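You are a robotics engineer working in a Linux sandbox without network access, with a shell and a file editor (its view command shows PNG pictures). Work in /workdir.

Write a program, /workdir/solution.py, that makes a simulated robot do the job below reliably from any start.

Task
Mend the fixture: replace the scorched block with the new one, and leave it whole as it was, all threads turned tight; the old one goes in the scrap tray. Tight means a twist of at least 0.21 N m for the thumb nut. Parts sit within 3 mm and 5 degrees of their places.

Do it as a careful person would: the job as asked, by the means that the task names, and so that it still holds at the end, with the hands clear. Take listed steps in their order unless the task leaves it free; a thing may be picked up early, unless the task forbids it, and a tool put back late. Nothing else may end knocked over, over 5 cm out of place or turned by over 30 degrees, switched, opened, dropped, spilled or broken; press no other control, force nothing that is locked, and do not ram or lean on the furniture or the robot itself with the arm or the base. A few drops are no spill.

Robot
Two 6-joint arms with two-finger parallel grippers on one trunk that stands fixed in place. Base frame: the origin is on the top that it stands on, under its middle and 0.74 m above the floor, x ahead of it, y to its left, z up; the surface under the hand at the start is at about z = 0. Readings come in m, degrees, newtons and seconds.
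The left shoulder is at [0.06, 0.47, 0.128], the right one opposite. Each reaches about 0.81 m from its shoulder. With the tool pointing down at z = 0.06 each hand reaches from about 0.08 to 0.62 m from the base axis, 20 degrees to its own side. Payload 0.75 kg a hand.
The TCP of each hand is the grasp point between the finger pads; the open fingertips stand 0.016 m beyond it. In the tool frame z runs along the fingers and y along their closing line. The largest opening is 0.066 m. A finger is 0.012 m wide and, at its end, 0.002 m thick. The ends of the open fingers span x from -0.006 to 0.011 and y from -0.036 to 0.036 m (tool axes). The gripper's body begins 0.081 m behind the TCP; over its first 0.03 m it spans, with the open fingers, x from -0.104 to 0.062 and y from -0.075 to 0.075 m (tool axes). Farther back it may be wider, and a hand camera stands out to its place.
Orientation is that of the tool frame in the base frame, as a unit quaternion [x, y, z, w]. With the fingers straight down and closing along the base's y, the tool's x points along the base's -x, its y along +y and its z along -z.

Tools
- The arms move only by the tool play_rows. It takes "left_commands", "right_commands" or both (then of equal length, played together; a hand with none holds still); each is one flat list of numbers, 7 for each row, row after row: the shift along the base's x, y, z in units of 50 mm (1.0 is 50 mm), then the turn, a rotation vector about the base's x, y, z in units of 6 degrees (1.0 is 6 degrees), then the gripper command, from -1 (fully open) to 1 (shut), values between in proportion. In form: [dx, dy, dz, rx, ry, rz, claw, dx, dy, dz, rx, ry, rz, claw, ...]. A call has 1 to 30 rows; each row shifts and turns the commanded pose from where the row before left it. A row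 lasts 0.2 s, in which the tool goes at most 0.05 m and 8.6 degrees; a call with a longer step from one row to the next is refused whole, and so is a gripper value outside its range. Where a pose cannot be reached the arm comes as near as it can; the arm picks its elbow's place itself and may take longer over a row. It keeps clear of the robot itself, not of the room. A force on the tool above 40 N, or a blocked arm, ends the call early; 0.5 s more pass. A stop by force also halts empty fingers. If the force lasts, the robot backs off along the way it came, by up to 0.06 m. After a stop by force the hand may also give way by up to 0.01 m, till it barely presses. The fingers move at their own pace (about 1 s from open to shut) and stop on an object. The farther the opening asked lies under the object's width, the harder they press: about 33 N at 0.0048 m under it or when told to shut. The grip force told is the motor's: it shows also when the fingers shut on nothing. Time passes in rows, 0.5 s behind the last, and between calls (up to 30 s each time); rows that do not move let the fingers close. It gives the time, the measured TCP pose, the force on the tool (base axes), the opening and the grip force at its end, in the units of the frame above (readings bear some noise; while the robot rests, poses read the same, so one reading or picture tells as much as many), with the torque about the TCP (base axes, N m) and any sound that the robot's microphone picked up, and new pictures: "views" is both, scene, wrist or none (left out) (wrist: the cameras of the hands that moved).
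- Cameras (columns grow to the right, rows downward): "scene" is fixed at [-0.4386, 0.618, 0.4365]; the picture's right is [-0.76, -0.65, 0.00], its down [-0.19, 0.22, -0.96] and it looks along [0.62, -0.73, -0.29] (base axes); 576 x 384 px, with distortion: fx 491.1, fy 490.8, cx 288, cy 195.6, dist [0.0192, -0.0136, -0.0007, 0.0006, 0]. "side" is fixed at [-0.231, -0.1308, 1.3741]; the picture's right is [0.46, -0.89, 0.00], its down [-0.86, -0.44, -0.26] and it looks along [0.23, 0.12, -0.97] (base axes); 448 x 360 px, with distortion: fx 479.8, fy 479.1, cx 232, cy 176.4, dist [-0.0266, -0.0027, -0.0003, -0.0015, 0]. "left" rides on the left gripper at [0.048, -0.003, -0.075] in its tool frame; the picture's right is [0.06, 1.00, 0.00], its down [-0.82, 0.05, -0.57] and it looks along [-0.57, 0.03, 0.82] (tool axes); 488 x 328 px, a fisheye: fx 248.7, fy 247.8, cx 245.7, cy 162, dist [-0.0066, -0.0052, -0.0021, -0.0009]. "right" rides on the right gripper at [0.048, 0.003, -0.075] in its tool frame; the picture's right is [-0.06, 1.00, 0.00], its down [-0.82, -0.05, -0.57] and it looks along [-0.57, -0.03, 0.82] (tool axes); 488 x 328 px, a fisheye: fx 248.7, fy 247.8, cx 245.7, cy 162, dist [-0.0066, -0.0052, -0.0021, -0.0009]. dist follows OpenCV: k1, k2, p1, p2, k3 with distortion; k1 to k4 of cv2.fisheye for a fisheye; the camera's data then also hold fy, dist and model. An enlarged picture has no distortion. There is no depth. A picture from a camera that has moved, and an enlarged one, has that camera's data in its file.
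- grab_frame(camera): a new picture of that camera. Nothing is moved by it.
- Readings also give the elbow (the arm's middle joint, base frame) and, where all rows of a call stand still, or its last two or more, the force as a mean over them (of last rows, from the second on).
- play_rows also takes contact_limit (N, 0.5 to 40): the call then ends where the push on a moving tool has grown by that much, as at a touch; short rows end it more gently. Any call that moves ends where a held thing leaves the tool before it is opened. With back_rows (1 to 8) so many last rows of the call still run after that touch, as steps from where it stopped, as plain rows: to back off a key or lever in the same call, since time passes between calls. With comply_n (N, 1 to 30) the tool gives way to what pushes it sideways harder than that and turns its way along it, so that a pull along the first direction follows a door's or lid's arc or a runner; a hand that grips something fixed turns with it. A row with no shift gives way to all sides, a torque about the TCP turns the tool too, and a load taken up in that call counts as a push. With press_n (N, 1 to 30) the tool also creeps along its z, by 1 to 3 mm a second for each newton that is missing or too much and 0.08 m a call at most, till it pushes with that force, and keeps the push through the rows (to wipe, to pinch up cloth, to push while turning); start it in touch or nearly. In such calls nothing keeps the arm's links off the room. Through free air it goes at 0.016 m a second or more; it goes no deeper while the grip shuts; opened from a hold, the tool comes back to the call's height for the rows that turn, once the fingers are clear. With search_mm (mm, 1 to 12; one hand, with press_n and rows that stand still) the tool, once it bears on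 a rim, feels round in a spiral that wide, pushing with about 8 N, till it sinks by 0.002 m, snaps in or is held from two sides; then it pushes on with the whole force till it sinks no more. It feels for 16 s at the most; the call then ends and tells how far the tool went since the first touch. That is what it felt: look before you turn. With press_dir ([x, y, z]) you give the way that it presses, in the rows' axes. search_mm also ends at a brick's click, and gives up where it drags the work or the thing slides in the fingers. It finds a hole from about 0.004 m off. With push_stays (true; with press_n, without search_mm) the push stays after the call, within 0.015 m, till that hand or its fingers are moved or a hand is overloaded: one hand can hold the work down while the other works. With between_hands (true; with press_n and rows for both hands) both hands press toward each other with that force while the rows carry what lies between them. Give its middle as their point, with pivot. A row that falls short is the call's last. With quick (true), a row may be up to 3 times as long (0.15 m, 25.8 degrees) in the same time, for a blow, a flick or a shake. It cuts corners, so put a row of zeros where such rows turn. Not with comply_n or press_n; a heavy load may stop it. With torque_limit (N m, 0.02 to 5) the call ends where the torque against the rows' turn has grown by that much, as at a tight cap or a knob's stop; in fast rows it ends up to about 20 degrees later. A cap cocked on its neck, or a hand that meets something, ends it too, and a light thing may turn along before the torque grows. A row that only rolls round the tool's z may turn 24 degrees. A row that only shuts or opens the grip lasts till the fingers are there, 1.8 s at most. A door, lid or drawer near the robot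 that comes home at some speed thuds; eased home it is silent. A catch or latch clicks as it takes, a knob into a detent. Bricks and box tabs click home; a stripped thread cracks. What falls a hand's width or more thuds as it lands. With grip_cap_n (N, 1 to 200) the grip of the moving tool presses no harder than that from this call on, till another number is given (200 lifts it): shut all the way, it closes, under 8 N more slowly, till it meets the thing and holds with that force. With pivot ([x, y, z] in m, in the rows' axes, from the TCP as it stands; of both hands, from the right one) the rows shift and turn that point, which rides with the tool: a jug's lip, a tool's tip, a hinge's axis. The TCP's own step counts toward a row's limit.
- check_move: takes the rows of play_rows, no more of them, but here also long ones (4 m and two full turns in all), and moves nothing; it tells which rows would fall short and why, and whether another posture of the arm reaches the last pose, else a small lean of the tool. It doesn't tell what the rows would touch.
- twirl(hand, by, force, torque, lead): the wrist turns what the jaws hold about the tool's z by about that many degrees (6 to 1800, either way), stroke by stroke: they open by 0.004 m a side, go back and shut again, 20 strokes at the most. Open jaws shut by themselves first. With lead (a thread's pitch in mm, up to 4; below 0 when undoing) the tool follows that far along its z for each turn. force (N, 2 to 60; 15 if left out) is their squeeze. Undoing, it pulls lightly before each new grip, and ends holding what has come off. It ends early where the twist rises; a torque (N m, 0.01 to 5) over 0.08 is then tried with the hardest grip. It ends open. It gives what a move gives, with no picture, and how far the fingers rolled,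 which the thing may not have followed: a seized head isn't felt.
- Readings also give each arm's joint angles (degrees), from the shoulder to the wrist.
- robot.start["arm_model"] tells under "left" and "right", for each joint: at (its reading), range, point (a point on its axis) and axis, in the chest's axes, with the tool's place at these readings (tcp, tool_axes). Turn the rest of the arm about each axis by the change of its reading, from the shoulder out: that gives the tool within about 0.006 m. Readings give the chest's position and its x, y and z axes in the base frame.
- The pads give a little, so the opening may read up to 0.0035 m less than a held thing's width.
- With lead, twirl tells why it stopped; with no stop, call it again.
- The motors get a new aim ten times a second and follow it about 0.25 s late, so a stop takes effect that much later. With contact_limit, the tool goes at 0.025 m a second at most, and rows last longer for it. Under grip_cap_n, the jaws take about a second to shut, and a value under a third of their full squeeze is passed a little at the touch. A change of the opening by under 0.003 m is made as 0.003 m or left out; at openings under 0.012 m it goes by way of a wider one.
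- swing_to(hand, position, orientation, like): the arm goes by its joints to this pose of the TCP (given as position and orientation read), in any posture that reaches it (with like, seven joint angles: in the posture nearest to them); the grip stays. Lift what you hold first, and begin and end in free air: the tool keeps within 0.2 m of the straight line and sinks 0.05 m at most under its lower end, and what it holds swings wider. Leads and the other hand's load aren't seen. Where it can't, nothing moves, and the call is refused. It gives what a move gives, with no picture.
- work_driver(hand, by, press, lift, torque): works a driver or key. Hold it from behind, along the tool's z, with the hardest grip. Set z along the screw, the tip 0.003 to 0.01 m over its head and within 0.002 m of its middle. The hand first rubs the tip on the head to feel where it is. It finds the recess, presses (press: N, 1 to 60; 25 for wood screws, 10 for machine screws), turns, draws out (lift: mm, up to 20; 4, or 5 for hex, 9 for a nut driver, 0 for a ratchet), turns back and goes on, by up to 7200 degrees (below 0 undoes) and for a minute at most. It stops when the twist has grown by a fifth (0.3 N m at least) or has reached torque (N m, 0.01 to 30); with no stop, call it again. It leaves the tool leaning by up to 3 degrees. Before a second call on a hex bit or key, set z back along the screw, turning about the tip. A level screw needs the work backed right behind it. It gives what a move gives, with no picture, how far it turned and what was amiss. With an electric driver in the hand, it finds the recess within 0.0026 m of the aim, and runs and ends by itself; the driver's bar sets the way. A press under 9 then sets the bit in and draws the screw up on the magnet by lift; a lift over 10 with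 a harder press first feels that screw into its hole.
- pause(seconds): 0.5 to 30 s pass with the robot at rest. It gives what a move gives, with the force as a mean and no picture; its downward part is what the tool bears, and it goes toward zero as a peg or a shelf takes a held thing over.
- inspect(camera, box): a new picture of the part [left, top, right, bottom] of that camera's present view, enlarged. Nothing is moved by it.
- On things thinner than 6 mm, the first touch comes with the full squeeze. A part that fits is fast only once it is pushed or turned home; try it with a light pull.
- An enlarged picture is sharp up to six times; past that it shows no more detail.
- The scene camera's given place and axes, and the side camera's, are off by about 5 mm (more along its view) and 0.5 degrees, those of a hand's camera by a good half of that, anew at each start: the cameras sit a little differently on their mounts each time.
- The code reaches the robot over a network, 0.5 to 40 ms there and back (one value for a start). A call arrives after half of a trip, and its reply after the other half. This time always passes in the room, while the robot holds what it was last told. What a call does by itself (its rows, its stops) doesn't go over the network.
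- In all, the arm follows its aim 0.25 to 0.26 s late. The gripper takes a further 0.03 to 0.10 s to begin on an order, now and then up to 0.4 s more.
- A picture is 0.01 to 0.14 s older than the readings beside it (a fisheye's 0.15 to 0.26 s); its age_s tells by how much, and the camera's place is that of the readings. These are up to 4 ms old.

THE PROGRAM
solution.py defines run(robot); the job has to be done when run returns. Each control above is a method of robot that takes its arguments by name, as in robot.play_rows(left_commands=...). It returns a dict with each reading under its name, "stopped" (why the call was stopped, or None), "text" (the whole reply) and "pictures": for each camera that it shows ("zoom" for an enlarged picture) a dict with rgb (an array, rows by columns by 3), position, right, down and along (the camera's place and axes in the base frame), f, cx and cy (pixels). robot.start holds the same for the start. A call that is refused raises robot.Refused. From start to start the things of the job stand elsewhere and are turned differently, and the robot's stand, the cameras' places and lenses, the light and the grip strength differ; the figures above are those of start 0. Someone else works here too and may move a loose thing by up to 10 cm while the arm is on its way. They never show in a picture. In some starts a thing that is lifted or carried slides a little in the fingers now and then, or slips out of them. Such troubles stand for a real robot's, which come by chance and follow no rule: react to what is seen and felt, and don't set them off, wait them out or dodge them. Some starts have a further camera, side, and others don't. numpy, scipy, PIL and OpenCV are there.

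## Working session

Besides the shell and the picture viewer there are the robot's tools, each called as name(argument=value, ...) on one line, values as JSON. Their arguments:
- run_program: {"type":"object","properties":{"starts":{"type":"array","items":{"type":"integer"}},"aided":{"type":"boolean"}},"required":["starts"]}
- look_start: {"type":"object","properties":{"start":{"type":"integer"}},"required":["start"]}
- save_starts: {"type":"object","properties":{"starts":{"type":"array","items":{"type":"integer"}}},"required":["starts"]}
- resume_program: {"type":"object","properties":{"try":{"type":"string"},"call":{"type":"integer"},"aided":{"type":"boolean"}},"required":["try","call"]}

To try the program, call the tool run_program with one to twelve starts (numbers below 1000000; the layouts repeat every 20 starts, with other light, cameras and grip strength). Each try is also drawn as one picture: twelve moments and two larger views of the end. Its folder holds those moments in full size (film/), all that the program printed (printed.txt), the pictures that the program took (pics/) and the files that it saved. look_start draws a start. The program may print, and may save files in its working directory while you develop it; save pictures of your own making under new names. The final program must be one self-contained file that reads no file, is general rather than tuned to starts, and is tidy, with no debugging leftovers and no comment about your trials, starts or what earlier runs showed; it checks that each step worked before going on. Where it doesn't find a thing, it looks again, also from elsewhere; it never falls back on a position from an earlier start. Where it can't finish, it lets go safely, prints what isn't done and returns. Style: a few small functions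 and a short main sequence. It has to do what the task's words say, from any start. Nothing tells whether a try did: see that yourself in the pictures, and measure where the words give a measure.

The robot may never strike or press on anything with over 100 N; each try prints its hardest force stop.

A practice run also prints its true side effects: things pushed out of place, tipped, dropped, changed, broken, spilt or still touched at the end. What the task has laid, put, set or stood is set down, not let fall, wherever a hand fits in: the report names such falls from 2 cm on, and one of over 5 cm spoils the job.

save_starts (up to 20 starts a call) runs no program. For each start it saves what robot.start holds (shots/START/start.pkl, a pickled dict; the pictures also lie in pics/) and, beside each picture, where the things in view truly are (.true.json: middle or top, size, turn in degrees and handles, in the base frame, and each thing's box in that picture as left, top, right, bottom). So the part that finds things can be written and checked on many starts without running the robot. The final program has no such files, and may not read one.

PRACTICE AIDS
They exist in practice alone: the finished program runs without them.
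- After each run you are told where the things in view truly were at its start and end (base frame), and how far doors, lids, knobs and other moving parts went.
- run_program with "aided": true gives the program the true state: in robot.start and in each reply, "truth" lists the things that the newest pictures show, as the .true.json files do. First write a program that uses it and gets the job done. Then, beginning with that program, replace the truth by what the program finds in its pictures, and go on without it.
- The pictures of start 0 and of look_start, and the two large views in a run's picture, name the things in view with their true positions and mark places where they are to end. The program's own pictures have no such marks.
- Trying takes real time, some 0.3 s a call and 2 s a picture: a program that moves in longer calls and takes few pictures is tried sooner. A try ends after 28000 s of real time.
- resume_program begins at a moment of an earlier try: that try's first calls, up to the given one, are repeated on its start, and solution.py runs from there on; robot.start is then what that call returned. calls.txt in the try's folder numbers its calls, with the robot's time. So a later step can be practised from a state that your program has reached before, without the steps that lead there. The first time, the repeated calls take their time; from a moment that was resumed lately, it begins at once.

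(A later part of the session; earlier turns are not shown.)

```bash
cd /workdir && cat p/e_job.py
```

```text
# ---------------------------------------------------------------- finding things

def seek(hands, part, shape=None, turns=range(-90, 90, 15), least=.65, order=1):
    """Search for a thing that stands upright, from each lookout of each of these hands in turn."""
    shape, room = shape or [(part.solids, np.eye(4))], Room(bodies(hands[0].parts, part))
    for view in chain(*(hand.views(hand.lookouts[::order]) for hand in hands)):
        for T in likely_places(view, shape, part.size, [yaw(a) for a in turns], room.scene):
            D, match = fit(view, placed(shape, T), view.fingers + room.scene, T[:3, 3], spread(8, 8, 2.5, 6))
            T = D @ T
            patch = Patch(view, room.scene, carry(T, part.middle), 1.3 * part.size[1] + .01)
            vacant = room.below(carry(flat(T), part.middle[None])) > 0
            note(' spot', part.name, '%.2f' % match, mm(T[:3, 3]), round(heading(T)), vacant); show(hands[0], view)  #D
            if vacant and match > least and patch.detail_gain(placed(shape, T)) > 120:
                return T
    raise Mishap(f"the {part.name} is not to be found")


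def find_fixture(hands, members):
    """The fixture's pose, from where both hands see themselves to be next to it."""
    places = [seek([hand], members[0], [(part.solids, part.seat) for part in members]) for hand in hands]
    seen = [inv(place) @ hand.T for place, hand in zip(places, hands)]
    a, b = (seen[0] - seen[1])[:3, 3], (hands[0].T - hands[1].T)[:3, 3]
    R = turn([0, 0, np.arctan2(b[1], b[0]) - np.arctan2(a[1], a[0])])
    T = flat(pose(np.mean([hand.T[:3, 3] - R @ S[:3, 3] for hand, S in zip(hands, seen)], 0), R))
    for hand, S in zip(hands, seen):
        hand.learn(T @ S, spread(4, 4, .7, .7))
        note('fixture', mm(T[:3, 3]), heading(T), np.degrees(hand.errors[:6]))  #D
    return T


def sight(hand, part, doubt):
    """Look at a loose part where it is expected. Tells whether it is there.
    A fair match will do only for a part that has been searched for already."""
    T, match = hand.measure(hand.view(), part, spread(3, 2, .7, 2) * doubt)
    moved = gap(part.T, T)
    if match > (.66 if part.last is None else .5) and abs(moved[2]) < .009 * doubt:
        part.T = part.posed(carry(T, part.middle), turn([0, 0, moved[5]]) @ part.T[:3, :3])
    else:
        part.lose()
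    return part.T is not None


def attitudes(hand):
    """Ways to hold the hand over a place: how easy each is, and the tool's axes."""
    for a, b, lean in product(range(-120, 121, 40), range(0, 360, 45), (0, 15, 30)):
        yield -lean - abs(a) / 10, yaw(b) @ pitch(lean) @ yaw(a - b) @ hand.facing


def hover(hand, room, place):
    """Bring the camera near that place, above it if possible. Tells whether the arm could."""
    options = [(ease, hand.over(pose(place, axes) @ pose([.015, 0, -.18]))) for ease, axes in attitudes(hand)]
    body = hand_points(hand.width)
    best = hand.choose((ease, T) for ease, T in options if room.beside(carry(T, body)) > .015)
    if best:
        hand.travel(best[1])
    return bool(best)


def examine(hand, part, room, place):
    """The part's pose if a close look shows it near that place; otherwise None."""
    view = hand.close_up(place, 2 * part.size[1])
    T = identify(view, room, part, place); show(hand, view); return T  #D
    return identify(view, room, part, place)


def sightings(hand, part, room):
    """Places where the lost part may be: where it was last, then what is seen from ever farther away."""
    if part.last is not None:
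        yield part.last - [0, 0, max(0, room.below(part.last[None]) - part.middle[2])]
    for view in hand.views([hand.over(hand.T)] + hand.lookouts):
        show(hand, view)  #D
        found = [examine(hand, part, room, place) for place in likely_spots(view, room.scene, part)]
        yield from (carry(T, part.middle) for T in found if T is not None)


def search(hands, part):
    """Find a lost part, however it lies."""
    room = Room(bodies(hands[0].parts, part))
    for seeker in hands:
        seeker.rise()
        seeker.grip(WIDE)
        for place in sightings(seeker, part, room):
            hand = min(hands, key=lambda h: h.distance(place) - .06 * (h is seeker))
            T = examine(hand, part, room, place) if hover(hand, room, place) else None
            if T is not None:
                part.T = examine(hand, part, room, carry(T, part.middle))
            if part.T is not None:
                return
    raise Mishap(f"the {part.name} is not to be found")


# ---------------------------------------------------------------- planning

def nearer(hands, part):
    return min(hands, key=lambda hand: hand.distance(part.T[:3, 3]))


def holds(part):
    """Where the fingers may shut on the part: a point, a turn of the usual closing line, the width there."""
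    ends = [(part.middle + [0, s * (part.size[1] - .01), 0], np.eye(3), .035 if part.long else part.width)
            for s in SIDES if not part.round]
    solid = part.middle + [.022 * (part.name == "plate"), 0, 0]  # the plate has a window in its middle
    faces = [(solid, across, part.thickness) for across in (ON_SIDE, ON_SIDE.T)]
    return [(part.middle, np.eye(3), part.width)] + ends + faces


def righted(part, grasp):
    """The part's axes, as near to upright as a hand that holds it so can lean over the table.
    The bridge would not get from its side onto its feet, so that is laid on its back."""
    back = -grasp[2, :3]
    if part.name == "bridge" and abs(back[0]) > .7:
        return turn([0, np.radians(90 + LEAN) * -np.sign(back[0]), 0])
    axis = unit(np.cross(back, [0, 0, 1]) + .01 * grasp[1, :3])
    return turn(axis * np.radians(max(0, slant(back[2]) - LEAN)))


def swung(part, tool, T):
    """The pose that the part takes when it is lifted. A long one that lies on its back
    and is held by one end is let swing down between the fingers."""
    if not (part.long and T[2, 2] < -.5 and norm((tool - T)[:2, 3]) > .05):
        return T
    tip = backed(tool, -.01)[:3, 3]
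    return min((nudge(np.r_[0, 0, 0, s * SWING * tool[:3, 1]], tip) @ T for s in SIDES), key=part.foot)


def leaning_grip(point, axes, span, floor):
    """The tool's pose with its fingertips as far past that point as the floor allows."""
    corner = .008 * abs(axes[2, 0]) + (span / 2 + .006) * abs(axes[2, 1])
    depth = (point[2] - corner - floor - MM) / -axes[2, 2]
    return pose(point, axes) @ pose([-2.5 * MM, 0, np.clip(depth, 0, .012) - .016])


def ways_to_grip(hand, part, room):
    """Options for taking a loose part: merit, tool's pose, part's pose, width, opening and whether
    it is the proper grip from above. The others serve to move the part or to turn it upright."""
    floor, settles = part.foot(part.T), 15 if part.long or part.name == "sleeve" else 50
    poses = [part.turned(part.T, symmetry) for symmetry in part.symmetries]
    for T, (k, (point, across, span)), skew in product(poses, enumerate(holds(part)), range(-180, 180, 6)):
        axes, proper = T[:3, :3] @ across @ pitch(skew) @ hand.facing, k == skew == 0
        lean = slant(-axes[2, 2])
        if lean > LEAN + 4:
            continue
        tool = hand.gripping(part, T) if proper else leaning_grip(carry(T, point), axes, span, floor)
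        lifted = swung(part, tool, T)
        if lifted is not T and not hand.reaches(hand.hub, raised(tool, CLEAR - part.foot(lifted))):
            continue
        tilt = slant(righted(part, inv(tool) @ lifted)[2, 2])
        cost = (not proper) * (1.5 + max(0, tilt - settles) / 30)
        cost += lean / 100 + norm(axes - hand.facing) / 10 + 4 * abs(point[1])
        for spare in (.022, .009):
            opening = min(span + spare, WIDE)
            free = room.beside(carry(raised(tool, 3 * MM + max(0, -floor)), hand_points(opening)))
            if free > 0:
                yield 20 * spare - cost - 3 * MM / free, tool, T, span, opening, proper


def ways_to_drag(hand, part, room):
    """Options for drawing a part into the open with the fingertips: merit, tool's pose and shift."""
    points, middle = carry(part.T, part.points), carry(part.T, part.middle)
    top = np.r_[middle[:2], points[:, 2].max() + .008]
    core = points + (top - points) * [.15, .15, .25]
    for a in range(0, 360, 15):
        shifts = np.outer(np.linspace(0, .06, 7), yaw(a)[0])
        free = room.beside(core, shifts)
        for ease, axes in attitudes(hand):
            tool = backed(pose(top, axes), .016)
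            if free[-1] > 0 and room.beside(carry(tool, hand_points(TIPS)), shifts).min() > 4 * MM:
                yield np.sqrt(free).sum() + ease / 100, tool, shifts[-1]


def free_place(hand, part, grasp, taker):
    """A place on the table with room for the part and the hand, in easy reach of the next taker."""
    kept = [(p.solids, p.berth) for p in hand.parts if p.mounted and p.berth is not None]
    room = Room(bodies(hand.parts, hand.held) + kept)
    places = grid(np.arange(-.12, .34, .01), hand.side * np.arange(-.06, .4, .01))
    cost = .03 * norm(places - part.seat[:3, 3], axis=1)
    cost += .15 * np.maximum(0, np.abs(places[:, 0] - .125) - .135)
    cost += .3 * np.maximum(0, .15 - norm(places, axis=1))
    cost += sum(.5 * np.maximum(0, np.abs(h.distance(places) - .36) - .15) for h in {hand, taker})
    options = []
    for a in range(-180, 180, 15):
        T = pose(axes=yaw(a) @ righted(part, grasp))
        T = raised(T, -part.foot(T))
        tool = T @ inv(grasp)
        shadow = carry(T, part.points[::2]) * [1, 1, 0] + [0, 0, 2 * MM]
        body = np.maximum(carry(tool, hand_points(part.width + .016)), [-1, -1, 2 * MM])
        free = np.minimum(room.beside(shadow, places) - .008, room.beside(body, places))
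        merit = np.minimum(free, .03) - cost - .003 * norm(tool[:3, :3] - hand.facing)
        options += [(merit[k], pose(places[k]) @ tool, pose(places[k]) @ T)
                    for k in np.argsort(-merit)[:40] if free[k] > 3 * MM]
    best = hand.choose(options)
    if not best:
        raise Mishap(f"there is no room for the {part.name}")
    return best[2]


# ---------------------------------------------------------------- handling parts

def gate(hand, part):
    """Where a part comes to and leaves the fixture: over its seat, or a block beside the posts."""
    aside = np.array([-.05, .014 * hand.side, 0]) * ("block" in part.name)
    return at_height(part.seat @ pose(aside), CLEAR)


def regrip(hand, nut, wrist):
    """Open the fingers, wind the wrist to that angle, centre it on the nut and shut them again."""
    hand.grip(nut.width + .013)
    hand.roll(wrist)
    hand.settle(pose(raised(nut.T, nut.hold)[:3, 3], yaw(heading(hand.T) + 180) @ DOWN), 1.5 * MM)
    hand.shut(nut, nut.width)


def unscrew(hand, nut):
    """Turn the nut back, stroke by stroke, until a light pull lifts it."""
    for _ in range(14):
        regrip(hand, nut, -SWEEP)
        hand.roll(SWEEP, LEAD)
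        out = (nut.T - nut.seat)[2, 3] + LEAD
        nut.T = raised(nut.seat, min(out, THREAD))
        note('stroke', mm(out), hand.width, hand.twist, mm(hand.T[:3, 3] - nut.seat[:3, 3]))  #D
        if out > THREAD and hand.pull(.012):
            return
    raise Mishap("a nut does not come off")


def dismount(hand, part):
    """Take a part from its seat and lift it clear."""
    hand.travel(hand.gripping(part, gate(hand, part)))
    hand.grip(part.width + .008)
    hand.look()
    goal = hand.gripping(part, part.T)
    hand.glide(raised(goal, .022), .02)
    hand.look()
    hand.settle(goal)
    if part.name == "nut":
        unscrew(hand, part)
    hand.shut(part, part.width)
    hand.held, hand.grasp, part.mounted = part, inv(hand.gripping(part, np.eye(4))), False
    if "block" in part.name:
        hand.glide(raised(hand.T, .018), .008)
        hand.glide(hand.bringing(gate(hand, part)), .015)
    else:
        hand.glide(at_height(hand.T, CLEAR + part.hold), .008)
    if part.name == "nut":
        hand.roll(-20 * hand.side)
    hand.check_grasp()


def approach(hand, part, goal, opening):
    """Bring the fingers to a loose part, aiming afresh on the way down."""
    relative = inv(part.T) @ goal
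    hand.travel(hand.over(backed(goal, .035)))
    hand.grip(opening)
    for height, doubt in ((.055, 3), (0, 1)):
        hand.glide(raised(backed(part.T @ relative, .025), height), .02)
        if not sight(hand, part, doubt):
            raise Mishap(f"the {part.name} is not where it was")
    hand.settle(part.T @ relative, 1.2 * MM)


def drag(hand, part, room):
    """Draw a part out from where the fingers cannot get round it."""
    way = hand.choose(ways_to_drag(hand, part, room))
    if not way:
        raise Mishap(f"the {part.name} cannot be got at where it lies")
    _, goal, shift = way
    note('DRAG', mm(shift)); snap(hand, part)  #D
    approach(hand, part, goal, TIPS)
    hand.lower(hand.T, .03)
    pressing = raised(hand.T, -3 * MM)
    for share in np.linspace(0, 1, 7)[1:]:
        hand.glide(pose(share * shift) @ pressing, learn=0)
    part.T = pose(shift) @ part.T
    note('DRAGGED'); snap(hand, part)  #D


def pick_up(hand, part, goal, T, span, opening, proper):
    """Take a loose part in the way chosen."""
    part.T = T
    approach(hand, part, goal, opening)
    hanging = swung(part, goal, T)
    hand.shut(part, span, 200 if hanging is T else SOFT)
    hand.held, hand.grasp = part, inv(goal) @ hanging
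    hand.rise()
    if hanging is not T:
        snap(hand, part)  #D
        hand.shut(part, span)
    if proper:
        hand.check_grasp()


def set_down(hand, part, place):
    """Lower the held part at that place until it touches, and let go. Tells whether it has stayed so."""
    goal = hand.bringing(place)
    hand.travel(hand.over(goal))
    hand.glide(raised(goal, .03), .02)
    hand.glide(raised(goal, .012), .01)
    hand.lower(goal, .014 + .16 * part.long * abs(place[2, 1]))
    hand.let_go()
    part.T = pose(at_height(part.T, place[2, 3])[:3, 3], place[:3, :3])
    hand.glide(backed(hand.T, .035), .012)
    return sight(hand, part, 1.5)


def fetch(hands, part):
    """Get the part, upright, into one of these hands, the first if possible. Gives that hand."""
    both_hands = [hands[0], hands[0].other]
    if part.mounted:
        dismount(hands[0], part)
        return hands[0]
    for _ in range(6):
        if part.T is None:
            search(both_hands, part)
        room, place = Room(bodies(hands[0].parts, part)), part.T[:3, 3]
        for hand in both_hands:
            way = hand.distance(place) < .66 and hand.choose(ways_to_grip(hand, part, room))
            if way:
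                pick_up(hand, part, *way[1:])
                if way[-1] and hand in hands:
                    hand.tried.pop()  # a grip that has worked may be used again
                    return hand
                set_down(hand, part, free_place(hand, part, hand.grasp, hand if hand in hands else hands[0]))
                break
        else:
            drag(nearer(both_hands, part), part, room)
        part.lose()
    raise Mishap(f"the {part.name} does not come upright")


def feed(hand, part, rest):
    """Lower the held part over its posts or into its pocket. Where it catches, lift it a little and try
    again: each time farther to one side or, once it is on the posts, a step from where they hold it."""
    catch, line = part.entry, rest
    for k in range(18):
        hand.glide(hand.bringing(at_height(line, catch + 9 * MM)), .015)
        hand.look()
        aside = yaw(137.5 * k)[0] * .6 * MM * max(k - 1, 0) ** .5
        if catch < part.entry - .015:
            aside = unit(aside) * MM + (hand.T @ hand.grasp - rest)[:3, 3] * [1, 1, 0]
        line = pose(aside) @ rest
        hand.settle(hand.bringing(at_height(line, catch + 2.5 * MM)), .8 * MM)
        note('  dab', k, mm((line - rest)[:3, 3]), 'from', mm(gap(at_height(line, catch), hand.T @ hand.grasp)[:3]), np.degrees(gap(line, hand.T @ hand.grasp)[3:]).round(1))  #D
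        catch = rest[2, 3] + hand.lower(hand.bringing(line), 6 * MM)
        note('LOWERED', part.name, k, mm(catch - rest[2, 3]), mm(catch - part.entry))  #D
        if catch < rest[2, 3] + 2.5 * MM:
            return
    raise Mishap(f"the {part.name} does not go down to its seat")


def seated(hand, part, felt=True):
    """Look whether the part is on its seat; a nut may be anywhere along its thread.
    A faint match will do if the hand has just felt it go there."""
    slack = THREAD / 2 * (part.name == "nut")
    part.T, part.mounted = raised(part.seat, slack), False
    view = hand.look()
    T, match = hand.measure(view, part, spread(1, 1 + slack / MM, 1, 1))
    off, patch = gap(part.T, T), Patch(view, bodies(hand.parts, part), T[:3, 3], part.size[1] + .02)
    part.T = raised(part.T, off[2] * (slack > 0))
    part.mounted = (match > (.3 if felt else .42) and patch.colour_gain([(part.solids, T)]) > -150
                    and norm(off[:2]) < 2.6 * MM and abs(off[2]) < 2 * MM + slack and norm(off[3:]) < .07)
    note('SEATED', part.name, part.mounted, mm(gap(part.seat, T)[:3]), '%.2f' % match, round(patch.colour_gain([(part.solids, T)])))  #D
    if not part.mounted:
        part.lose()
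    return part.mounted


def stroke_down(hand, nut, twist):
    """Turn the nut on by one stroke, near its seat in small steps, till the hand slips off
    centre or feels that twist. Tells whether it has felt it."""
    regrip(hand, nut, SWEEP)
    out = (nut.T - nut.seat)[2, 3] - LEAD
    nut.T = raised(nut.seat, max(out, 0))
    for angle in np.linspace(SWEEP, -SWEEP, 2 if out > 2 * MM else 22)[1:]:
        stopped = hand.roll(angle, (raised(nut.T, nut.hold) - hand.T)[2, 3])
        note('stroke', mm(out), round(angle), hand.width, hand.twist, mm(hand.T[:3, 3] - nut.seat[:3, 3]), hand.load)  #D
        if hand.twist > twist and hand.rest() > twist:
            return True
        if stopped or norm((hand.T - nut.T)[:2, 3]) > 5 * MM:
            break
    return False


def tighten(hand, nut):
    """Run the nut down until the wrist feels it tight, and see that it is on its seat."""
    checkpoint('tighten', hand, nut)  #D
    if not any(stroke_down(hand, nut, twist) for twist in [TIGHT] * 12 + [ENOUGH] * 5):
        raise Mishap("a nut does not get tight")
    print(f"A nut is tightened with {hand.twist:.2f} N m.")
    note('TIGHT', hand.twist)  #D
    hand.let_go()
    hand.glide(raised(hand.T, .025), .012)
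    hand.roll(-20 * hand.side)
    if not seated(hand, nut) or (nut.T - nut.seat)[2, 3] > 2.5 * MM:
        raise Mishap("a nut has jammed above its seat")


# ---------------------------------------------------------------- the steps of the job

def take_off(hands, part):
    hand = fetch(hands, part)
    if not set_down(hand, part, free_place(hand, part, hand.grasp, hand)):
        raise Mishap(f"the {part.name} has not stayed where it was put")


def scrap(hands, part):
    tray = next(p for p in hands[0].parts if p.name == "tray")
    tray.T = flat(seek(hands, tray))
    hand = fetch(hands, part)
    spots = [pose([x, y, 4 * MM], yaw(a)) for x in (0, -.01, .01) for y in (0, -.02, .02) for a in (-90, 90)]
    best = hand.choose((-norm(S[:2, 3]) - abs(heading(tray.T @ S)) / 1e4, hand.bringing(tray.T @ S), S)
                       for S in spots)
    if not best:
        raise Mishap("the tray is out of reach")
    hand.travel(hand.over(best[1]))
    if not sight(hand, tray, 2):
        raise Mishap("the tray is not where it was")
    if not set_down(hand, part, flat(tray.T) @ best[2]):
        raise Mishap(f"the {part.name} does not stand in the tray")


def check_on(hands, part):
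    """See that the scrapped part still lies in the tray; if not, put it back."""
    hand, room = hands[0], Room(bodies(hands[0].parts, part))
    if part.T is None or hover(hand, room, part.T[:3, 3]) and not sight(hand, part, 3):
        scrap(hands, part)


def put_on(hands, part):
    hand = fetch(hands, part)
    hand.travel(hand.bringing(gate(hand, part)))
    hand.look()
    feed(hand, part, raised(part.seat, THREAD * (part.name == "nut")))
    hand.let_go()
    hand.glide(raised(hand.T, .025), .012)
    if not seated(hand, part):
        raise Mishap(f"the {part.name} is not on its seat")
    if part.name == "nut":
        tighten(hand, part)


def free_hand(hand):
    """Set down whatever the hand still holds, and raise it clear."""
    part = hand.held
    if part and hand.feels():
        set_down(hand, part, free_place(hand, part, hand.grasp, hand))
    elif part or hand.claw == 1:
        hand.let_go()
    hand.rise()


def withdraw(hand):
    """Take the hand away empty. If no better place is found, what it holds is lowered where it is."""
    with suppress(Mishap):
        free_hand(hand)
    with suppress(Mishap):
        if hand.held:
            hand.lower(at_height(hand.T, 0), 0)
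    with suppress(Mishap):
        if hand.held:
            hand.let_go()
        hand.retire()


def recover(hands, part):
    """After a mishap, free the hands and see whether the part is on its seat or has to be searched for."""
    hand = hands[0]
    free_hand(hand.other)
    free_hand(hand)
    part.lose()
    if norm((part.last - part.seat[:3, 3])[:2]) < .03:
        hand.travel(hand.gripping(part, gate(hand, part)))
        hand.grip(WIDE)
        try:
            seated(hand, part, felt=False)
        except Mishap:
            part.lose()


def able(hands, part):
    """The hands that reach the part's seat; first the one on its side of the fixture, or the nearer one."""
    stretch = {hand: hand.distance(hand.gripping(part, gate(hand, part))[:3, 3]) for hand in hands}
    aside = (part.seat - hands[0].parts[0].T)[1, 3] + .012
    return sorted((hand for hand in hands if stretch[hand] <= max(.53, min(stretch.values()))),
                  key=lambda hand: stretch[hand] - aside * hand.side)


def perform(step, part):
    """Do one step of the job; begin it afresh after a mishap."""
    hands = part.hands
    hands[0].tried, hands[0].other.tried = [], []
    checkpoint(step.__name__, *hands, part)  #D
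    for attempt in range(7):
        try:
            if attempt:
                recover(hands, part)
            return step(hands, part)
        except Mishap as trouble:
            print("Mishap:", trouble)
            note('MISHAP', trouble); checkpoint('mishap', hands[0], part); snap(hands[0], part)  #D
    raise Mishap(f"too many mishaps with the {part.name}")


# ---------------------------------------------------------------- the job

def survey(hands, old, new, stack):
    """Find the things of the job. Gives the tray."""
    fixture, tray, leaflet, trunk = (Part(name) for name in ("fixture", "tray", "leaflet", "robot"))
    for hand in hands:
        hand.calibrate()
    members = [fixture, old] + stack
    place = find_fixture(hands, members)
    for part in members:
        part.seat = place @ part.seat
        part.T, part.mounted = part.seat, True
    new.seat, trunk.T = old.seat, np.eye(4)
    hands[0].parts.extend(members + [new, tray, leaflet, trunk])
    new.T = flat(seek(hands, new))
    tray.T = flat(seek(hands[::-1], tray))
    with suppress(Mishap):
        leaflet.T = flat(seek(hands[:1], leaflet, [(LEAFLET_FACE, np.eye(4))], range(-24, 25, 8), .4, -1))
    return tray


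def share_out(hands, old, new, stack, tray):
    """Say which hands handle each part, and keep places on the table free for the long ones."""
    for part in stack:
        part.hands = able(hands, part)
        if part.long:
            hand = part.hands[0]
            part.berth = free_place(hand, part, inv(hand.gripping(part, np.eye(4))), hand)
    old.hands, hand = [nearer(hands, tray)], nearer(hands, new)
    new.hands = [hand] + [other for other in able(hands, new) if other is not hand]


def run(robot):
    parts = []
    hands = left, right = [Hand(robot, name, parts) for name in ("left", "right")]
    left.other, right.other = right, left
    STATE.update(hands=hands)  #D
    new, old, *stack = [Part(*entry) for entry in [("new block",)] + STACK]
    steps = ([(take_off, part) for part in reversed(stack)] + [(scrap, old), (put_on, new)]
             + [(put_on, part) for part in stack] + [(check_on, old)])
    try:
        tray = survey(hands, old, new, stack)
        share_out(hands, old, new, stack, tray)
        while steps:
            perform(*steps[0])
            del steps[0]
    except (Mishap, robot.Refused) as trouble:
        print("Giving up:", trouble)
        for step, part in steps:
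            print("Not done:", step.__name__.replace("_", " "), "the", part.name)
        note('FAILED', trouble)  #D
    for hand in sorted(hands, key=lambda h: -norm(h.T - h.home)):
        withdraw(hand)
    snap(hands[0])  #D
```

View /workdir/runs/032_start586/film.png

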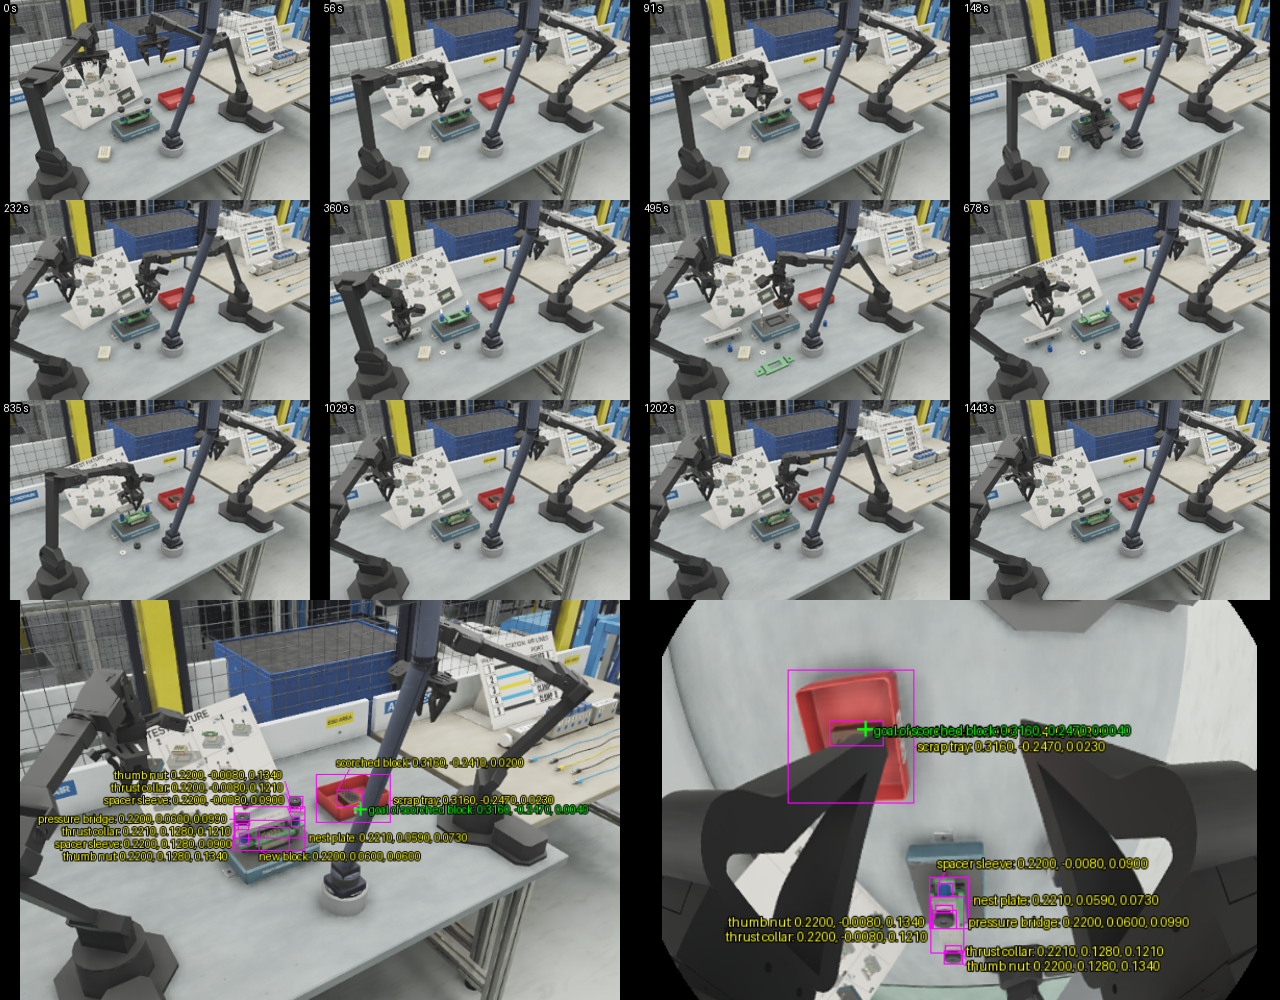

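```bash
cd /workdir && cat p/d_arm.py
```

```text
# ---------------------------------------------------------------- moving

DOWN = np.diag([-1., 1, -1])
JOINTS = [0, 1, 3, 4, 5, 6]
STRETCHED, STRAIGHT = .1, .33  # the least bend of the elbow and of the wrist, in radians
ROW = np.repeat([.05, np.radians(6)], 3)
SHARP = spread(.4, .5, .15, .15)  # how well one look at the fixture places the hand
DRIFT = np.diag(np.r_[[1e-4] * 3, [7e-4] * 3, [1.5e-4] * 3] ** 2)
WIDE, TIPS = .066, .013  # the fingers' largest opening, and that for pressing on a part
LEAN = 42  # degrees that the hand can lean with its fingertips at the table
CLEAR = .158  # what is carried passes over everything with its foot at this height


class Arm:
    """One arm. The errors of its six joint readings and of its shoulder's place are learnt from
    the camera by a Kalman filter. Its commands make up for the sag and friction of its joints."""

    def __init__(self, robot, name):
        self.robot, self.name, self.side = robot, name, 1 if name == "left" else -1
        model, chest = robot.start["arm_model"][name], robot.start["chest position"]
        self.q0 = np.radians(model["at"])[JOINTS]
        self.points = np.array(model["point"])[JOINTS] + chest
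        self.axes = unit(np.array(model["axis"])[JOINTS])
        self.limits = np.radians(model["range"])[JOINTS].T + [[.05], [-.05]]
        self.limits[0, 4] = STRAIGHT
        tool_axes = Rotation.from_matrix(np.transpose(model["tool_axes"])).as_matrix()
        self.T0 = pose(np.add(model["tcp"], chest), tool_axes)
        self.errors, self.cov = np.zeros(9), np.diag(np.r_[[.02] * 3, [.04] * 3, .008, .008, .003] ** 2)
        self.claw = -1.
        self.read(robot.start)
        self.restart()

    def restart(self):
        """At the start and after a stop, the robot's command is the one that holds the arm as it is."""
        self.bias = np.zeros(6)
        self.command = self.aim(self.q, np.array([0, .25, .25, 0, 0, 0]))

    def forward(self, q):
        """The tool's pose at these joint angles, and its Jacobian."""
        T, points, axes = np.eye(4), [], []
        for point, axis, angle in zip(self.points, self.axes, q - self.q0):
            points.append(carry(T, point))
            axes.append(T[:3, :3] @ axis)
            T = T @ nudge(np.r_[0, 0, 0, axis * angle], point)
        T = T @ self.T0
        return T, np.c_[np.cross(axes, T[:3, 3] - np.array(points)), axes].T

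    def inverse(self, goal, q):
        for _ in range(40):
            T, J = self.forward(q)
            step = solve(J.T @ J + 1e-5 * np.eye(6), J.T @ gap(T, goal))
            if q[2] == STRETCHED and step[2] < 0:
                step = solve(J.T @ J + np.diag([1e-5, 1e-5, 1e9, 1e-5, 1e-5, 1e-5]), J.T @ gap(T, goal))
            q = q + step / max(1, norm(step) / .3)
            q[2] = max(q[2], STRETCHED)
            if norm(step) < 1e-5:
                break
        return q

    def read(self, reply):
        place, quaternion, angles, self.width, force, torque = (
            reply[f"{self.name}_{key}"] for key in
            ("position", "orientation", "joint angles", "gripper_width", "force", "torque"))
        reading = pose(place, Rotation.from_quat(quaternion).as_matrix())
        self.q = self.inverse(reading, np.radians(angles)[JOINTS])
        self.load, self.twist = force[2], torque[2]
        self.o = reply  #D

    def true_pose(self, q):
        """Where the tool truly is at these joint readings, as far as is known."""
        return pose(self.errors[6:]) @ self.forward(q + self.errors[:6])[0]

    @property
    def T(self):
        return self.true_pose(self.q)

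    def distance(self, places):
        """How far the places are from the shoulder's axis."""
        return norm((places - self.points[0])[..., :2], axis=-1)

    def joints(self, goal, near):
        """The joint readings at which the tool is truly at the goal."""
        return self.inverse(pose(-self.errors[6:]) @ goal, near + self.errors[:6]) - self.errors[:6]

    def doubt(self):
        """How the errors bear on the tool's pose, and the covariance that this gives it."""
        H = np.c_[self.forward(self.q + self.errors[:6])[1], np.eye(6, 3)]
        return H, H @ self.cov @ H.T

    def learn(self, seen, sigma):
        """Take in that the tool has been seen at this pose."""
        H, cov = self.doubt()
        gain = self.cov @ H.T @ inv(cov + np.diag(sigma ** 2))
        self.errors = self.errors + gain @ gap(self.T, seen)
        self.cov = self.cov - gain @ H @ self.cov + DRIFT

    def aim(self, q, effort=0):
        """The command that brings the joints to q; effort, from -1 to 1, is against friction."""
        reach = norm((self.forward(q)[0][:3, 3] - self.points[0])[:2])
        sag = np.radians([0, 2.9 * reach - .3, .43, 0, 0, 0])
        friction = np.radians([.15, 1.85 * reach, .38, .12, .2, .17])
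        return self.forward(q + self.bias - sag + effort * friction)[0]

    def play(self, commands, rolling=False, **options):
        """Play one row for each commanded pose, up to the first that is out of reach.
        Gives the reason if anything else has stopped the robot."""
        rows = []
        for T in commands:
            row, self.command = gap(self.command, T) / ROW, T
            n = int(max(norm(row[:3]), norm(row[3:]) / 1.4 * (not rolling))) + 1
            rows += [*(row / n).tolist(), self.claw] * n
        for k in range(0, len(rows), 7 * 30):
            try:
                reply = self.robot.play_rows(**{self.name + "_commands": rows[k:k + 7 * 30]}, **options)
            except self.robot.Refused as refusal:
                reply = dict(self.robot.pause(seconds=.5), stopped=str(refusal))
            self.read(reply)
            if reply["stopped"] or "out of reach" in reply["text"]:
                note('STOPPED', reply['stopped'], '|', extra(reply), [l for l in reply['text'].split('\n') if 'out of reach' in l])  #D
                self.restart()
                return reply["stopped"]

    def line(self, start, goal, q, step):
        """The joint readings along the straight way between two poses."""
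        way, path = gap(start, goal), [q]
        n = int(max(norm(way[:3]) / step, np.degrees(norm(way[3:])) / max(6, 200 * step))) + 1
        for i in range(1, n + 1):
            path.append(self.joints(between(start, goal, i / n), path[-1]))

    def reaches(self, *goals):
        """Whether the arm could go straight to each of these poses in turn."""
        start, q, command, rows = self.T, self.q, self.command, []
        for goal in goals:
            path = self.line(start, goal, q, .08)[1:]
            start, q = goal, path[-1]
            if (path != path.clip(*self.limits)).any() or norm(gap(self.true_pose(q), goal)) > 2 * MM:
                return False
            rows += [*(gap(command, self.aim(q)) / ROW).tolist(), self.claw]
            command = self.aim(q)
        with suppress(self.robot.Refused):
            return "every row is in reach" in self.robot.check_move(**{self.name + "_commands": rows})["text"]

    def glide(self, goal, step=.03, learn=.2):
        """Go straight to the goal. Gives by how much the tool has missed it."""
        way = gap(self.T, goal)  #D
        path, effort, commands = self.line(self.T, goal, self.q, step), 0, []
        for last, q in zip(path, path[1:]):
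            effort = np.clip(effort + np.degrees(q - last) / .2, -1, 1)
            commands.append(self.aim(q, effort))
        stopped = self.play(commands + commands[-1:])
        self.robot.log.append(('glide', dict(hand=self.name, goal=q, q=self.q, effort=effort, bias=self.bias.copy(), learn=learn, way=way), None))  #D
        note('   glide', mm(way[:3]), 'miss', mm((self.T - goal)[:3, 3]), 'z %.1f' % (self.T[2, 3] * 1e3), 'F', self.o[self.name + '_force'])  #D
        if stopped:
            raise Mishap(stopped)
        if norm((self.T - goal)[:3, 3]) > .035:
            raise Shortfall(f"the {self.name} arm has fallen short")
        self.bias += learn * np.clip(q - self.q, -.01, .01)
        return (self.T - goal)[:3, 3]

    def settle(self, goal, within=MM):
        for _ in range(5):
            if norm(self.glide(goal, .01) * [1, 1, .7]) < within:
                break
            if self.load > 18:
                raise Mishap(f"the {self.name} hand has met something")

    def lower(self, goal, beyond):
        """Feel the way down until something bears the hand, at most so far beyond the goal.
        Gives how far above the goal that is."""
        for z in np.arange(self.T[2, 3] - 3 * MM, goal[2, 3] - beyond, -2.5 * MM):
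            self.glide(at_height(goal, z), learn=0)
            if self.load > 7:
                break
        return self.T[2, 3] - goal[2, 3]

    def pull(self, way):
        """Lift gently by that much. If something holds the hand back, return. Tells whether it came free."""
        start = self.T
        for z in np.linspace(0, way, 4)[1:]:
            self.glide(raised(start, z), learn=0)
            if self.load < -9:
                self.glide(start, learn=0)
                return False
        return True

    def rest(self):
        self.read(self.robot.pause(seconds=.5))
        return self.twist

    def grip(self, opening, force=200):
        self.claw = float(np.clip(1 - 2 * opening / WIDE, -1, 1))
        self.play([self.command], grip_cap_n=force)

    def roll(self, to, rise=0.):
        """Turn the wrist to that angle, counted anticlockwise as seen from above."""
        q = self.joints(raised(self.T, rise), self.q)
        start = self.aim(q, np.clip(np.degrees(q - self.q) / .2, -1, 1))
        by = to - self.side * np.degrees(self.q[5])
        angles = np.linspace(0, -by, int(abs(by) / 23) + 2)
        return self.play([start @ pose(axes=yaw(a)) for a in angles], rolling=True)


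class Hand(Arm):
    """An arm with its camera, and the part that it holds."""

    def __init__(self, robot, name, parts):
        super().__init__(robot, name)
        s = self.side
        self.parts, self.other, self.tried, self.gain = parts, None, [], 1
        self.held, self.grasp, self.span = None, None, 0
        self.facing = yaw(-90 * s) @ DOWN
        self.lookouts = [pose([x, s * y, z], yaw(-s * a) @ DOWN) for x, y, z, a in (
            (.17, .35, .3, 90), (.14, .25, .27, 70), (.23, .17, .26, 80), (.2, .05, .28, 90),
            (-.05, .22, .27, 100), (.37, .26, .26, 80), (.36, .08, .26, 0), (.28, .1, .31, 0))]
        self.home, self.hub = self.lookouts[:2]
        along = unit(np.array([-.5738, .0347 * s, .8183]))
        down = unit(np.cross(along, [.0604 * s, .9982, 0]))
        self.mount = pose([.0475, -.0031 * s, -.0753], np.c_[np.cross(down, along), down, along])

    def over(self, T):
        """The same pose, but so high that the hand and what it holds pass over everything."""
        lowest = carry(T, hand_points(self.width))[:, 2].min()
        return raised(T, max(0, CLEAR - min(lowest, self.held.foot(T @ self.grasp) if self.held else 1)))

    def rise(self):
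        if self.over(self.T)[2, 3] > self.T[2, 3] + .008:
            self.glide(self.over(self.T), .02)

    def retire(self):
        if norm((self.T - self.home)[:3, 3]) > .05:
            self.travel(self.home)

    def travel(self, goal):
        """Rise, then cross over to the goal, while the other hand keeps out of the way."""
        if goal is not self.home:
            self.other.retire()
        self.rise()
        if norm(self.cross(goal)) > 7 * MM and self.reaches(goal):
            self.restart()

    def cross(self, goal):
        """Go to the goal straight or, failing that, by the hub. Gives by how much the tool has missed it."""
        with suppress(Shortfall):
            if not grazes_trunk(self.T, goal) and (self.reaches(goal) or not self.reaches(self.hub, goal)):
                return self.glide(goal)
        self.glide(self.over(self.hub))
        return self.glide(goal)

    def views(self, lookouts):
        """A view from each of these lookouts that the arm reaches."""
        for lookout in lookouts:
            self.other.retire()
            self.rise()
            if self.reaches(self.hub, lookout):
                self.travel(lookout)
                self.grip(WIDE)
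                yield self.view()

    def choose(self, options):
        """Of these options, each a merit, a pose of the tool and more, the best one that the arm
        reaches and that has not been tried yet; or None."""
        self.other.retire()
        self.rise()
        patience = len(self.tried) + 60
        for option in sorted(options, key=first, reverse=True):
            goal = option[1]
            if len(self.tried) < patience and all(norm((goal - T) * [1, 1, 1, 8]) > .13 for T in self.tried):
                self.tried.append(goal)
                above = self.over(backed(goal, .035))
                if not grazes_trunk(self.hub, above) and self.reaches(self.hub, above, goal):
                    note(' chosen', self.name, '%.3f' % option[0], mm(goal[:3, 3]), 'lean %d' % slant(-goal[2, 2]), 'heading %d' % heading(goal), 'refused', len(self.tried) + 59 - patience)  #D
                    return option

    def view(self, window=(84, 0, 408, 200)):
        """A picture taken at rest: the camera lags behind the readings."""
        self.rest()
        picture = self.robot.inspect(camera=self.name, box=[int(v) for v in window])["pictures"]["zoom"]
        if self.held:
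            self.held.T = self.T @ self.grasp
        fingers = [(FINGERS[s], self.T @ pose([0, s * self.width / 2, 0])) for s in SIDES]
        return View(picture, self.T @ self.mount, self.gain, fingers)

    def close_up(self, place, radius):
        """An enlarged view of what lies round that place."""
        lens, way = self.robot.start["pictures"][self.name], carry(inv(self.T @ self.mount), place)
        uv = [lens["cx"], lens["cy"]] + lens["f"] * np.arccos(unit(way)[2]) * unit(way[:2])
        half, corner = np.clip(lens["f"] * radius / norm(way), 50, 140), np.array(lens["rgb"].shape[1::-1])
        uv = uv.clip(0, corner)
        return self.view(np.r_[np.maximum(uv - half, 0), np.minimum(uv + half, corner)])

    def calibrate(self):
        """Learn the camera's colour cast from the table, and its place from the fingers."""
        self.glide(self.home)
        view = self.view((94, 30, 394, 320))
        upper = view.image[:250].reshape(-1, 3)
        greyish = (upper[:, 0] < 1.35 * upper[:, 1]) & (upper[:, 1] > .6 * upper[:, 1].mean())
        self.gain = 168 / np.median(upper[greyish], 0)
        view.image *= self.gain
        D, match = fit(view, view.fingers, [], view.T[:3, 3], spread(3, 3, .25, .25))
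        note('calibrate', self.name, self.gain, '%.2f' % match, mm((inv(self.T) @ inv(D) @ view.T - self.mount)[:3, 3])); show(self, view)  #D
        if match > .5:
            self.mount = inv(self.T) @ inv(D) @ view.T

    def measure(self, view, part, sigma):
        """The part's pose as the picture shows it, and how well it matches there."""
        others = view.fingers + bodies(self.parts, part)
        sigma = np.r_[sigma[:5], 1e-6] if part.round and abs(part.T[2, 2]) > .9 else sigma
        D, match = fit(view, bodies([part]), others, carry(part.T, part.size * [0, 0, 1]), sigma)
        note(' measure', part.name, '%.2f' % match, 'moved', mm(gap(part.T, D @ part.T)[:3]), np.degrees(gap(part.T, D @ part.T)[3:]).round(1), 'at', mm((D @ part.T)[:3, 3])); show(self, view)  #D
        return D @ part.T, match

    def look(self):
        """Take the hand's bearings from the fixture. Gives the view, placed by the fixture."""
        for least in (.55, .55, .48, .42):
            view = self.check_grasp() if self.held else self.view()
            others = view.fingers + bodies(p for p in self.parts if not p.mounted)
            D, match = fit(view, bodies(p for p in self.parts if p.mounted), others, self.T[:3, 3],
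                           SHARP + 2 * np.sqrt(np.diag(self.doubt()[1])))
            note(' look', self.name, '%.2f' % match, mm(gap(self.T, inv(D) @ self.T)[:3]), np.degrees(gap(self.T, inv(D) @ self.T)[3:]).round(1)); show(self, view, D)  #D
            if match > least:
                view.T = inv(D) @ view.T
                self.learn(inv(D) @ self.T, SHARP)
                return view
            self.cov = 2 * self.cov + 12 * DRIFT
        raise Mishap("the fixture does not look as it should")

    def check_grasp(self):
        """See how the held part lies in the fingers; a faint match will do if a wider search
        finds no good one. Gives the view."""
        view, part = self.view(), self.held
        for wider, least in ((1, .5), (3, .5), (1, .37)):
            T, match = self.measure(view, part, spread(2, 2, 3, 2) * wider)
            if match > least and self.feels():
                part.T, self.grasp = T, inv(self.T) @ T
                note('   grasp', mm(self.grasp[:3, 3]), np.degrees(self.grasp[:2, 2]).round(1), self.width)  #D
                return view
        raise Mishap(f"the {part.name} is not in the fingers as it should be")

    def feels(self):
        """Whether the fingers are shut on something of the width expected."""
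        return self.claw == 1 and .55 * self.span < self.width < self.span + 2.5 * MM

    def shut(self, part, span, force=200):
        self.span = span
        self.grip(0, force)
        if not self.feels():
            raise Mishap(f"the fingers have missed the {part.name}")

    def gripping(self, part, T):
        """The tool's pose for gripping the part from above; nearer to its end if its seat is far off."""
        beyond = 0 if part.round else np.clip(self.distance(part.seat[:3, 3]) - .555, 0, .02)
        return T @ pose([0, self.side * beyond, part.hold], self.facing)

    def bringing(self, T):
        """The tool's pose that brings the held part to T."""
        return T @ inv(self.grasp)

    def let_go(self):
        if self.held:
            self.held.T = self.T @ self.grasp
        self.play([self.aim(self.q)])
        self.grip(self.width + .016)
        self.held = None
```

```bash
cd /workdir && cat p/z_dev.py build.py; wc -l runs/032_start586/calls.txt; tail -130 runs/032_start586/calls.txt | cut -c1-200
```

```text
# ======================= development harness
import pickle, time, traceback, base64, zlib, io, sys
np.set_printoptions(precision=2, suppress=True, linewidth=200)
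OUT = open('out.txt', 'w'); STATE = {}
def mm(v): return (np.asarray(v) * 1000).round(1)
def note(*a): r = STATE['robot']; print('%4d %5.0f' % (r.n, r.t), *a, file=OUT, flush=True)
def extra(o): return ' ; '.join(l for l in o['text'].split('\n') if not l.startswith(('left', 'right', 'chest', 't:', 'truth')))[:300]
class Log:
    def __init__(s, robot): s.r = robot; s.start = robot.start; s.Refused = robot.Refused; s.log = []; s.n = 0; s.t = 0
    def __getattr__(s, name):
        def f(**k):
            o = getattr(s.r, name)(**k); s.n += 1; s.t = o.get('t', s.t)
            c = dict(o)
            if c.get('pictures'): c['pictures'] = {a: dict(p, rgb=cv2.imencode('.jpg', p['rgb'][:, :, ::-1], [1, 96, cv2.IMWRITE_JPEG_SAMPLING_FACTOR, cv2.IMWRITE_JPEG_SAMPLING_FACTOR_444])[1]) for a, p in c['pictures'].items()}
            s.log.append((name, dict(k, n=s.n), c))
            if name not in ('inspect', 'grab_frame') and extra(o) and not o.get('stopped') and 'every row' not in o['text']: note('TEXT', extra(o))
            return o
        return f
def show(hand, view, D=None):
    im = np.clip(view.image[:, :, ::-1], 0, 255).astype('u1').copy()
    for uv, res, w in getattr(view, 'last', []):
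        for p, r, ww in zip(uv, res, w):
            cv2.circle(im, tuple(int(x) for x in np.round(p * 8)), 5, (0, 255, 0) if ww > 0 and abs(r) < 1 else (0, 0, 255), -1, cv2.LINE_AA, 3)
    r = STATE['robot']; cv2.imwrite('d%04d.jpg' % r.n, im)
    r.log.append(('show', dict(n=r.n, hand=hand.name, cam=view.T, T=hand.T, q=hand.q, D=D, gain=hand.gain, width=hand.width, held=hand.held and hand.held.name, parts=[(p.name, p.T, p.mounted) for p in hand.parts]), None))
NAMES = {'nut': 'thumb nut', 'collar': 'thrust collar', 'sleeve': 'spacer sleeve', 'bridge': 'pressure bridge', 'plate': 'nest plate'}
def snap(hand, part=None):
    r = STATE['robot']; o = r.grab_frame(camera='scene'); cv2.imwrite('s%04d.jpg' % r.n, o['pictures']['scene']['rgb'][:, :, ::-1])
    for t in o.get('truth', []): (not part or t['name'] == NAMES.get(part.name, part.name)) and note('    truth', t['name'], t.get('centre'), t.get('yaw'), t.get('tilt'), t.get('foot_top_z'))
def checkpoint(name, *args):
    hands = STATE['hands']; parts = hands[0].parts; r = STATE['robot']
    note('=====', name, *[getattr(a, 'name', getattr(a, '__name__', '')) for a in args])
    r.log.append(('check', dict(n=r.n, name=name, hands=[{k: parts.index(v) if isinstance(v, Part) else v for k, v in h.__dict__.items() if k not in ('robot', 'parts', 'o', 'other')} for h in hands],
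                                parts=[{k: v for k, v in p.__dict__.items() if k not in ('solids', 'points', 'hands')} for p in parts]), None))
def restore(robot, c):
    parts = []
    for d in c['parts']: p = Part(d['name']); keep = {k: getattr(p, k) for k in ('width', 'hold', 'entry', 'size')}; p.__dict__.update(d, **keep); parts.append(p)
    hands = []
    for d in c['hands']:
        h = Hand.__new__(Hand); h.__dict__.update(d, robot=robot, parts=parts, o=robot.start); h.held = None if h.held is None else parts[h.held]; hands.append(h)
    hands[0].other, hands[1].other = hands[::-1]; STATE['hands'] = hands; robot.n = c['n']
    return hands, parts
_run = run
def run(robot):
    robot = STATE['robot'] = Log(robot); t0 = time.time()
    try:
        if 'CHECK' in globals(): resume(*restore(robot, pickle.loads(zlib.decompress(base64.b64decode(CHECK)))))
        else: _run(robot)
    except Exception:
        note(traceback.format_exc()); print('CRASH', traceback.format_exc()[-300:])
    finally:
        pickle.dump(({k: v for k, v in robot.start.items() if k != 'pictures'}, robot.log), open('log.pkl', 'wb'))
        print('real %.0f s' % (time.time() - t0))
"""build.py dev | final | resume RUN N script.py"""
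import sys,re,pickle,base64,zlib
src=''.join(open('p/'+f).read() for f in ('a_geo.py','b_model.py','c_vis.py','d_arm.py','e_job.py'))
if sys.argv[1]=='final': src=''.join(l for l in src.splitlines(True) if not l.rstrip().endswith('#D'))
else: src+=open('p/z_dev.py').read()
if sys.argv[1]=='dev' and len(sys.argv)>2: src+=open(sys.argv[2]).read()
if sys.argv[1]=='resume':
    st,log=pickle.load(open(f'runs/{sys.argv[2]}/log.pkl','rb'))
    c=[k for n,k,o in log if n=='check' and k['n']==int(sys.argv[3])][-1]
    src+='CHECK=%r\n'%base64.b64encode(zlib.compress(pickle.dumps(c)))+open(sys.argv[4]).read()
open('solution.py','w').write(src); compile(src,'solution.py','exec'); print(len(src.splitlines()),'lines')
1324 runs/032_start586/calls.txt
1195 1284.6 s play_rows
1196 1286.0 s play_rows
1197 1286.9 s play_rows
1198 1290.4 s play_rows
1199 1291.4 s play_rows
1200 1294.9 s play_rows
1201 1295.9 s play_rows
1202 1296.8 s play_rows
1203 1300.3 s play_rows
1204 1301.3 s play_rows
1205 1304.8 s play_rows
1206 1305.8 s play_rows
1207 1306.7 s play_rows
1208 1310.2 s play_rows
1209 1311.2 s play_rows
1210 1314.7 s play_rows
1211 1315.7 s play_rows
1212 1316.6 s play_rows
1213 1320.1 s play_rows
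1214 1321.1 s play_rows
1215 1324.6 s play_rows
1216 1325.5 s play_rows
1217 1327.2 s play_rows
1218 1330.7 s play_rows
1219 1331.7 s play_rows
1220 1335.2 s play_rows
1221 1336.2 s play_rows
1222 1337.3 s play_rows
1223 1338.2 s play_rows
1224 1339.2 s play_rows
1225 1340.1 s play_rows
1226 1341.0 s play_rows
1227 1342.0 s play_rows
1228 1342.9 s play_rows
1229 1343.9 s play_rows
1230 1344.8 s play_rows
1231 1345.9 s play_rows
1232 1346.8 s play_rows
1233 1347.8 s play_rows
1234 1348.7 s play_rows
1235 1349.6 s play_rows
1236 1350.6 s play_rows
1237 1351.5 s play_rows
1238 1352.5 s play_rows
1239 1353.4 s play_rows
1240 1354.3 s play_rows
1241 1355.3 s play_rows
1242 1356.2 s play_rows
1243 1357.2 s play_rows
1244 1358.1 s play_rows
1245 1361.7 s play_rows
1246 1362.6 s play_rows
1247 1363.7 s play_rows
1248 1364.7 s play_rows
1249 1365.6 s play_rows
1250 1366.8 s play_rows
1251 1367.7 s play_rows
1252 1368.7 s play_rows
1253 1369.7 s play_rows
1254 1370.6 s play_rows
1255 1371.6 s play_rows
1256 1372.5 s play_rows
1257 1373.5 s play_rows
1258 1374.5 s play_rows
1259 1375.4 s play_rows
1260 1376.5 s play_rows
1261 1377.4 s play_rows
1262 1378.3 s play_rows
1263 1379.3 s play_rows
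1264 1380.2 s play_rows
1265 1381.3 s play_rows
1266 1382.3 s play_rows
1267 1383.2 s play_rows
1268 1384.2 s play_rows
1269 1385.1 s play_rows
1270 1388.7 s play_rows
1271 1389.6 s play_rows
1272 1390.7 s play_rows
1273 1391.7 s play_rows
1274 1392.6 s play_rows
1275 1393.5 s play_rows
1276 1394.5 s play_rows
1277 1395.4 s play_rows
1278 1396.6 s play_rows
1279 1397.6 s pause
1280 1398.5 s play_rows
1281 1400.1 s play_rows
1282 1401.0 s play_rows
1283 1402.0 s play_rows
1284 1402.9 s play_rows
1285 1403.8 s play_rows
1286 1404.8 s pause
1287 1405.8 s play_rows
1288 1406.9 s play_rows
1289 1407.9 s play_rows
1290 1408.8 s play_rows
1291 1409.8 s play_rows
1292 1410.7 s play_rows
1293 1411.7 s pause
1294 1412.7 s play_rows
1295 1413.7 s pause
1296 1414.6 s play_rows
1297 1415.6 s play_rows
1298 1416.9 s play_rows
1299 1417.8 s play_rows
1300 1419.0 s play_rows
1301 1420.0 s play_rows
1302 1421.0 s pause
1303 1422.0 s play_rows
1304 1422.9 s play_rows
1305 1424.1 s play_rows
1306 1425.0 s play_rows
1307 1426.1 s play_rows
1308 1427.1 s play_rows
1309 1428.1 s pause
1310 1428.8 s play_rows
1311 1429.8 s play_rows
1312 1431.1 s play_rows
1313 1433.5 s play_rows
1314 1434.5 s pause
1315 1434.5 s inspect
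1316 1435.4 s check_move
1317 1437.9 s play_rows
1318 1438.0 s check_move
1319 1438.0 s check_move
1320 1440.2 s play_rows
1321 1441.2 s pause
1322 1441.2 s inspect
1323 1441.3 s check_move
1324 1443.4 s play_rows
```

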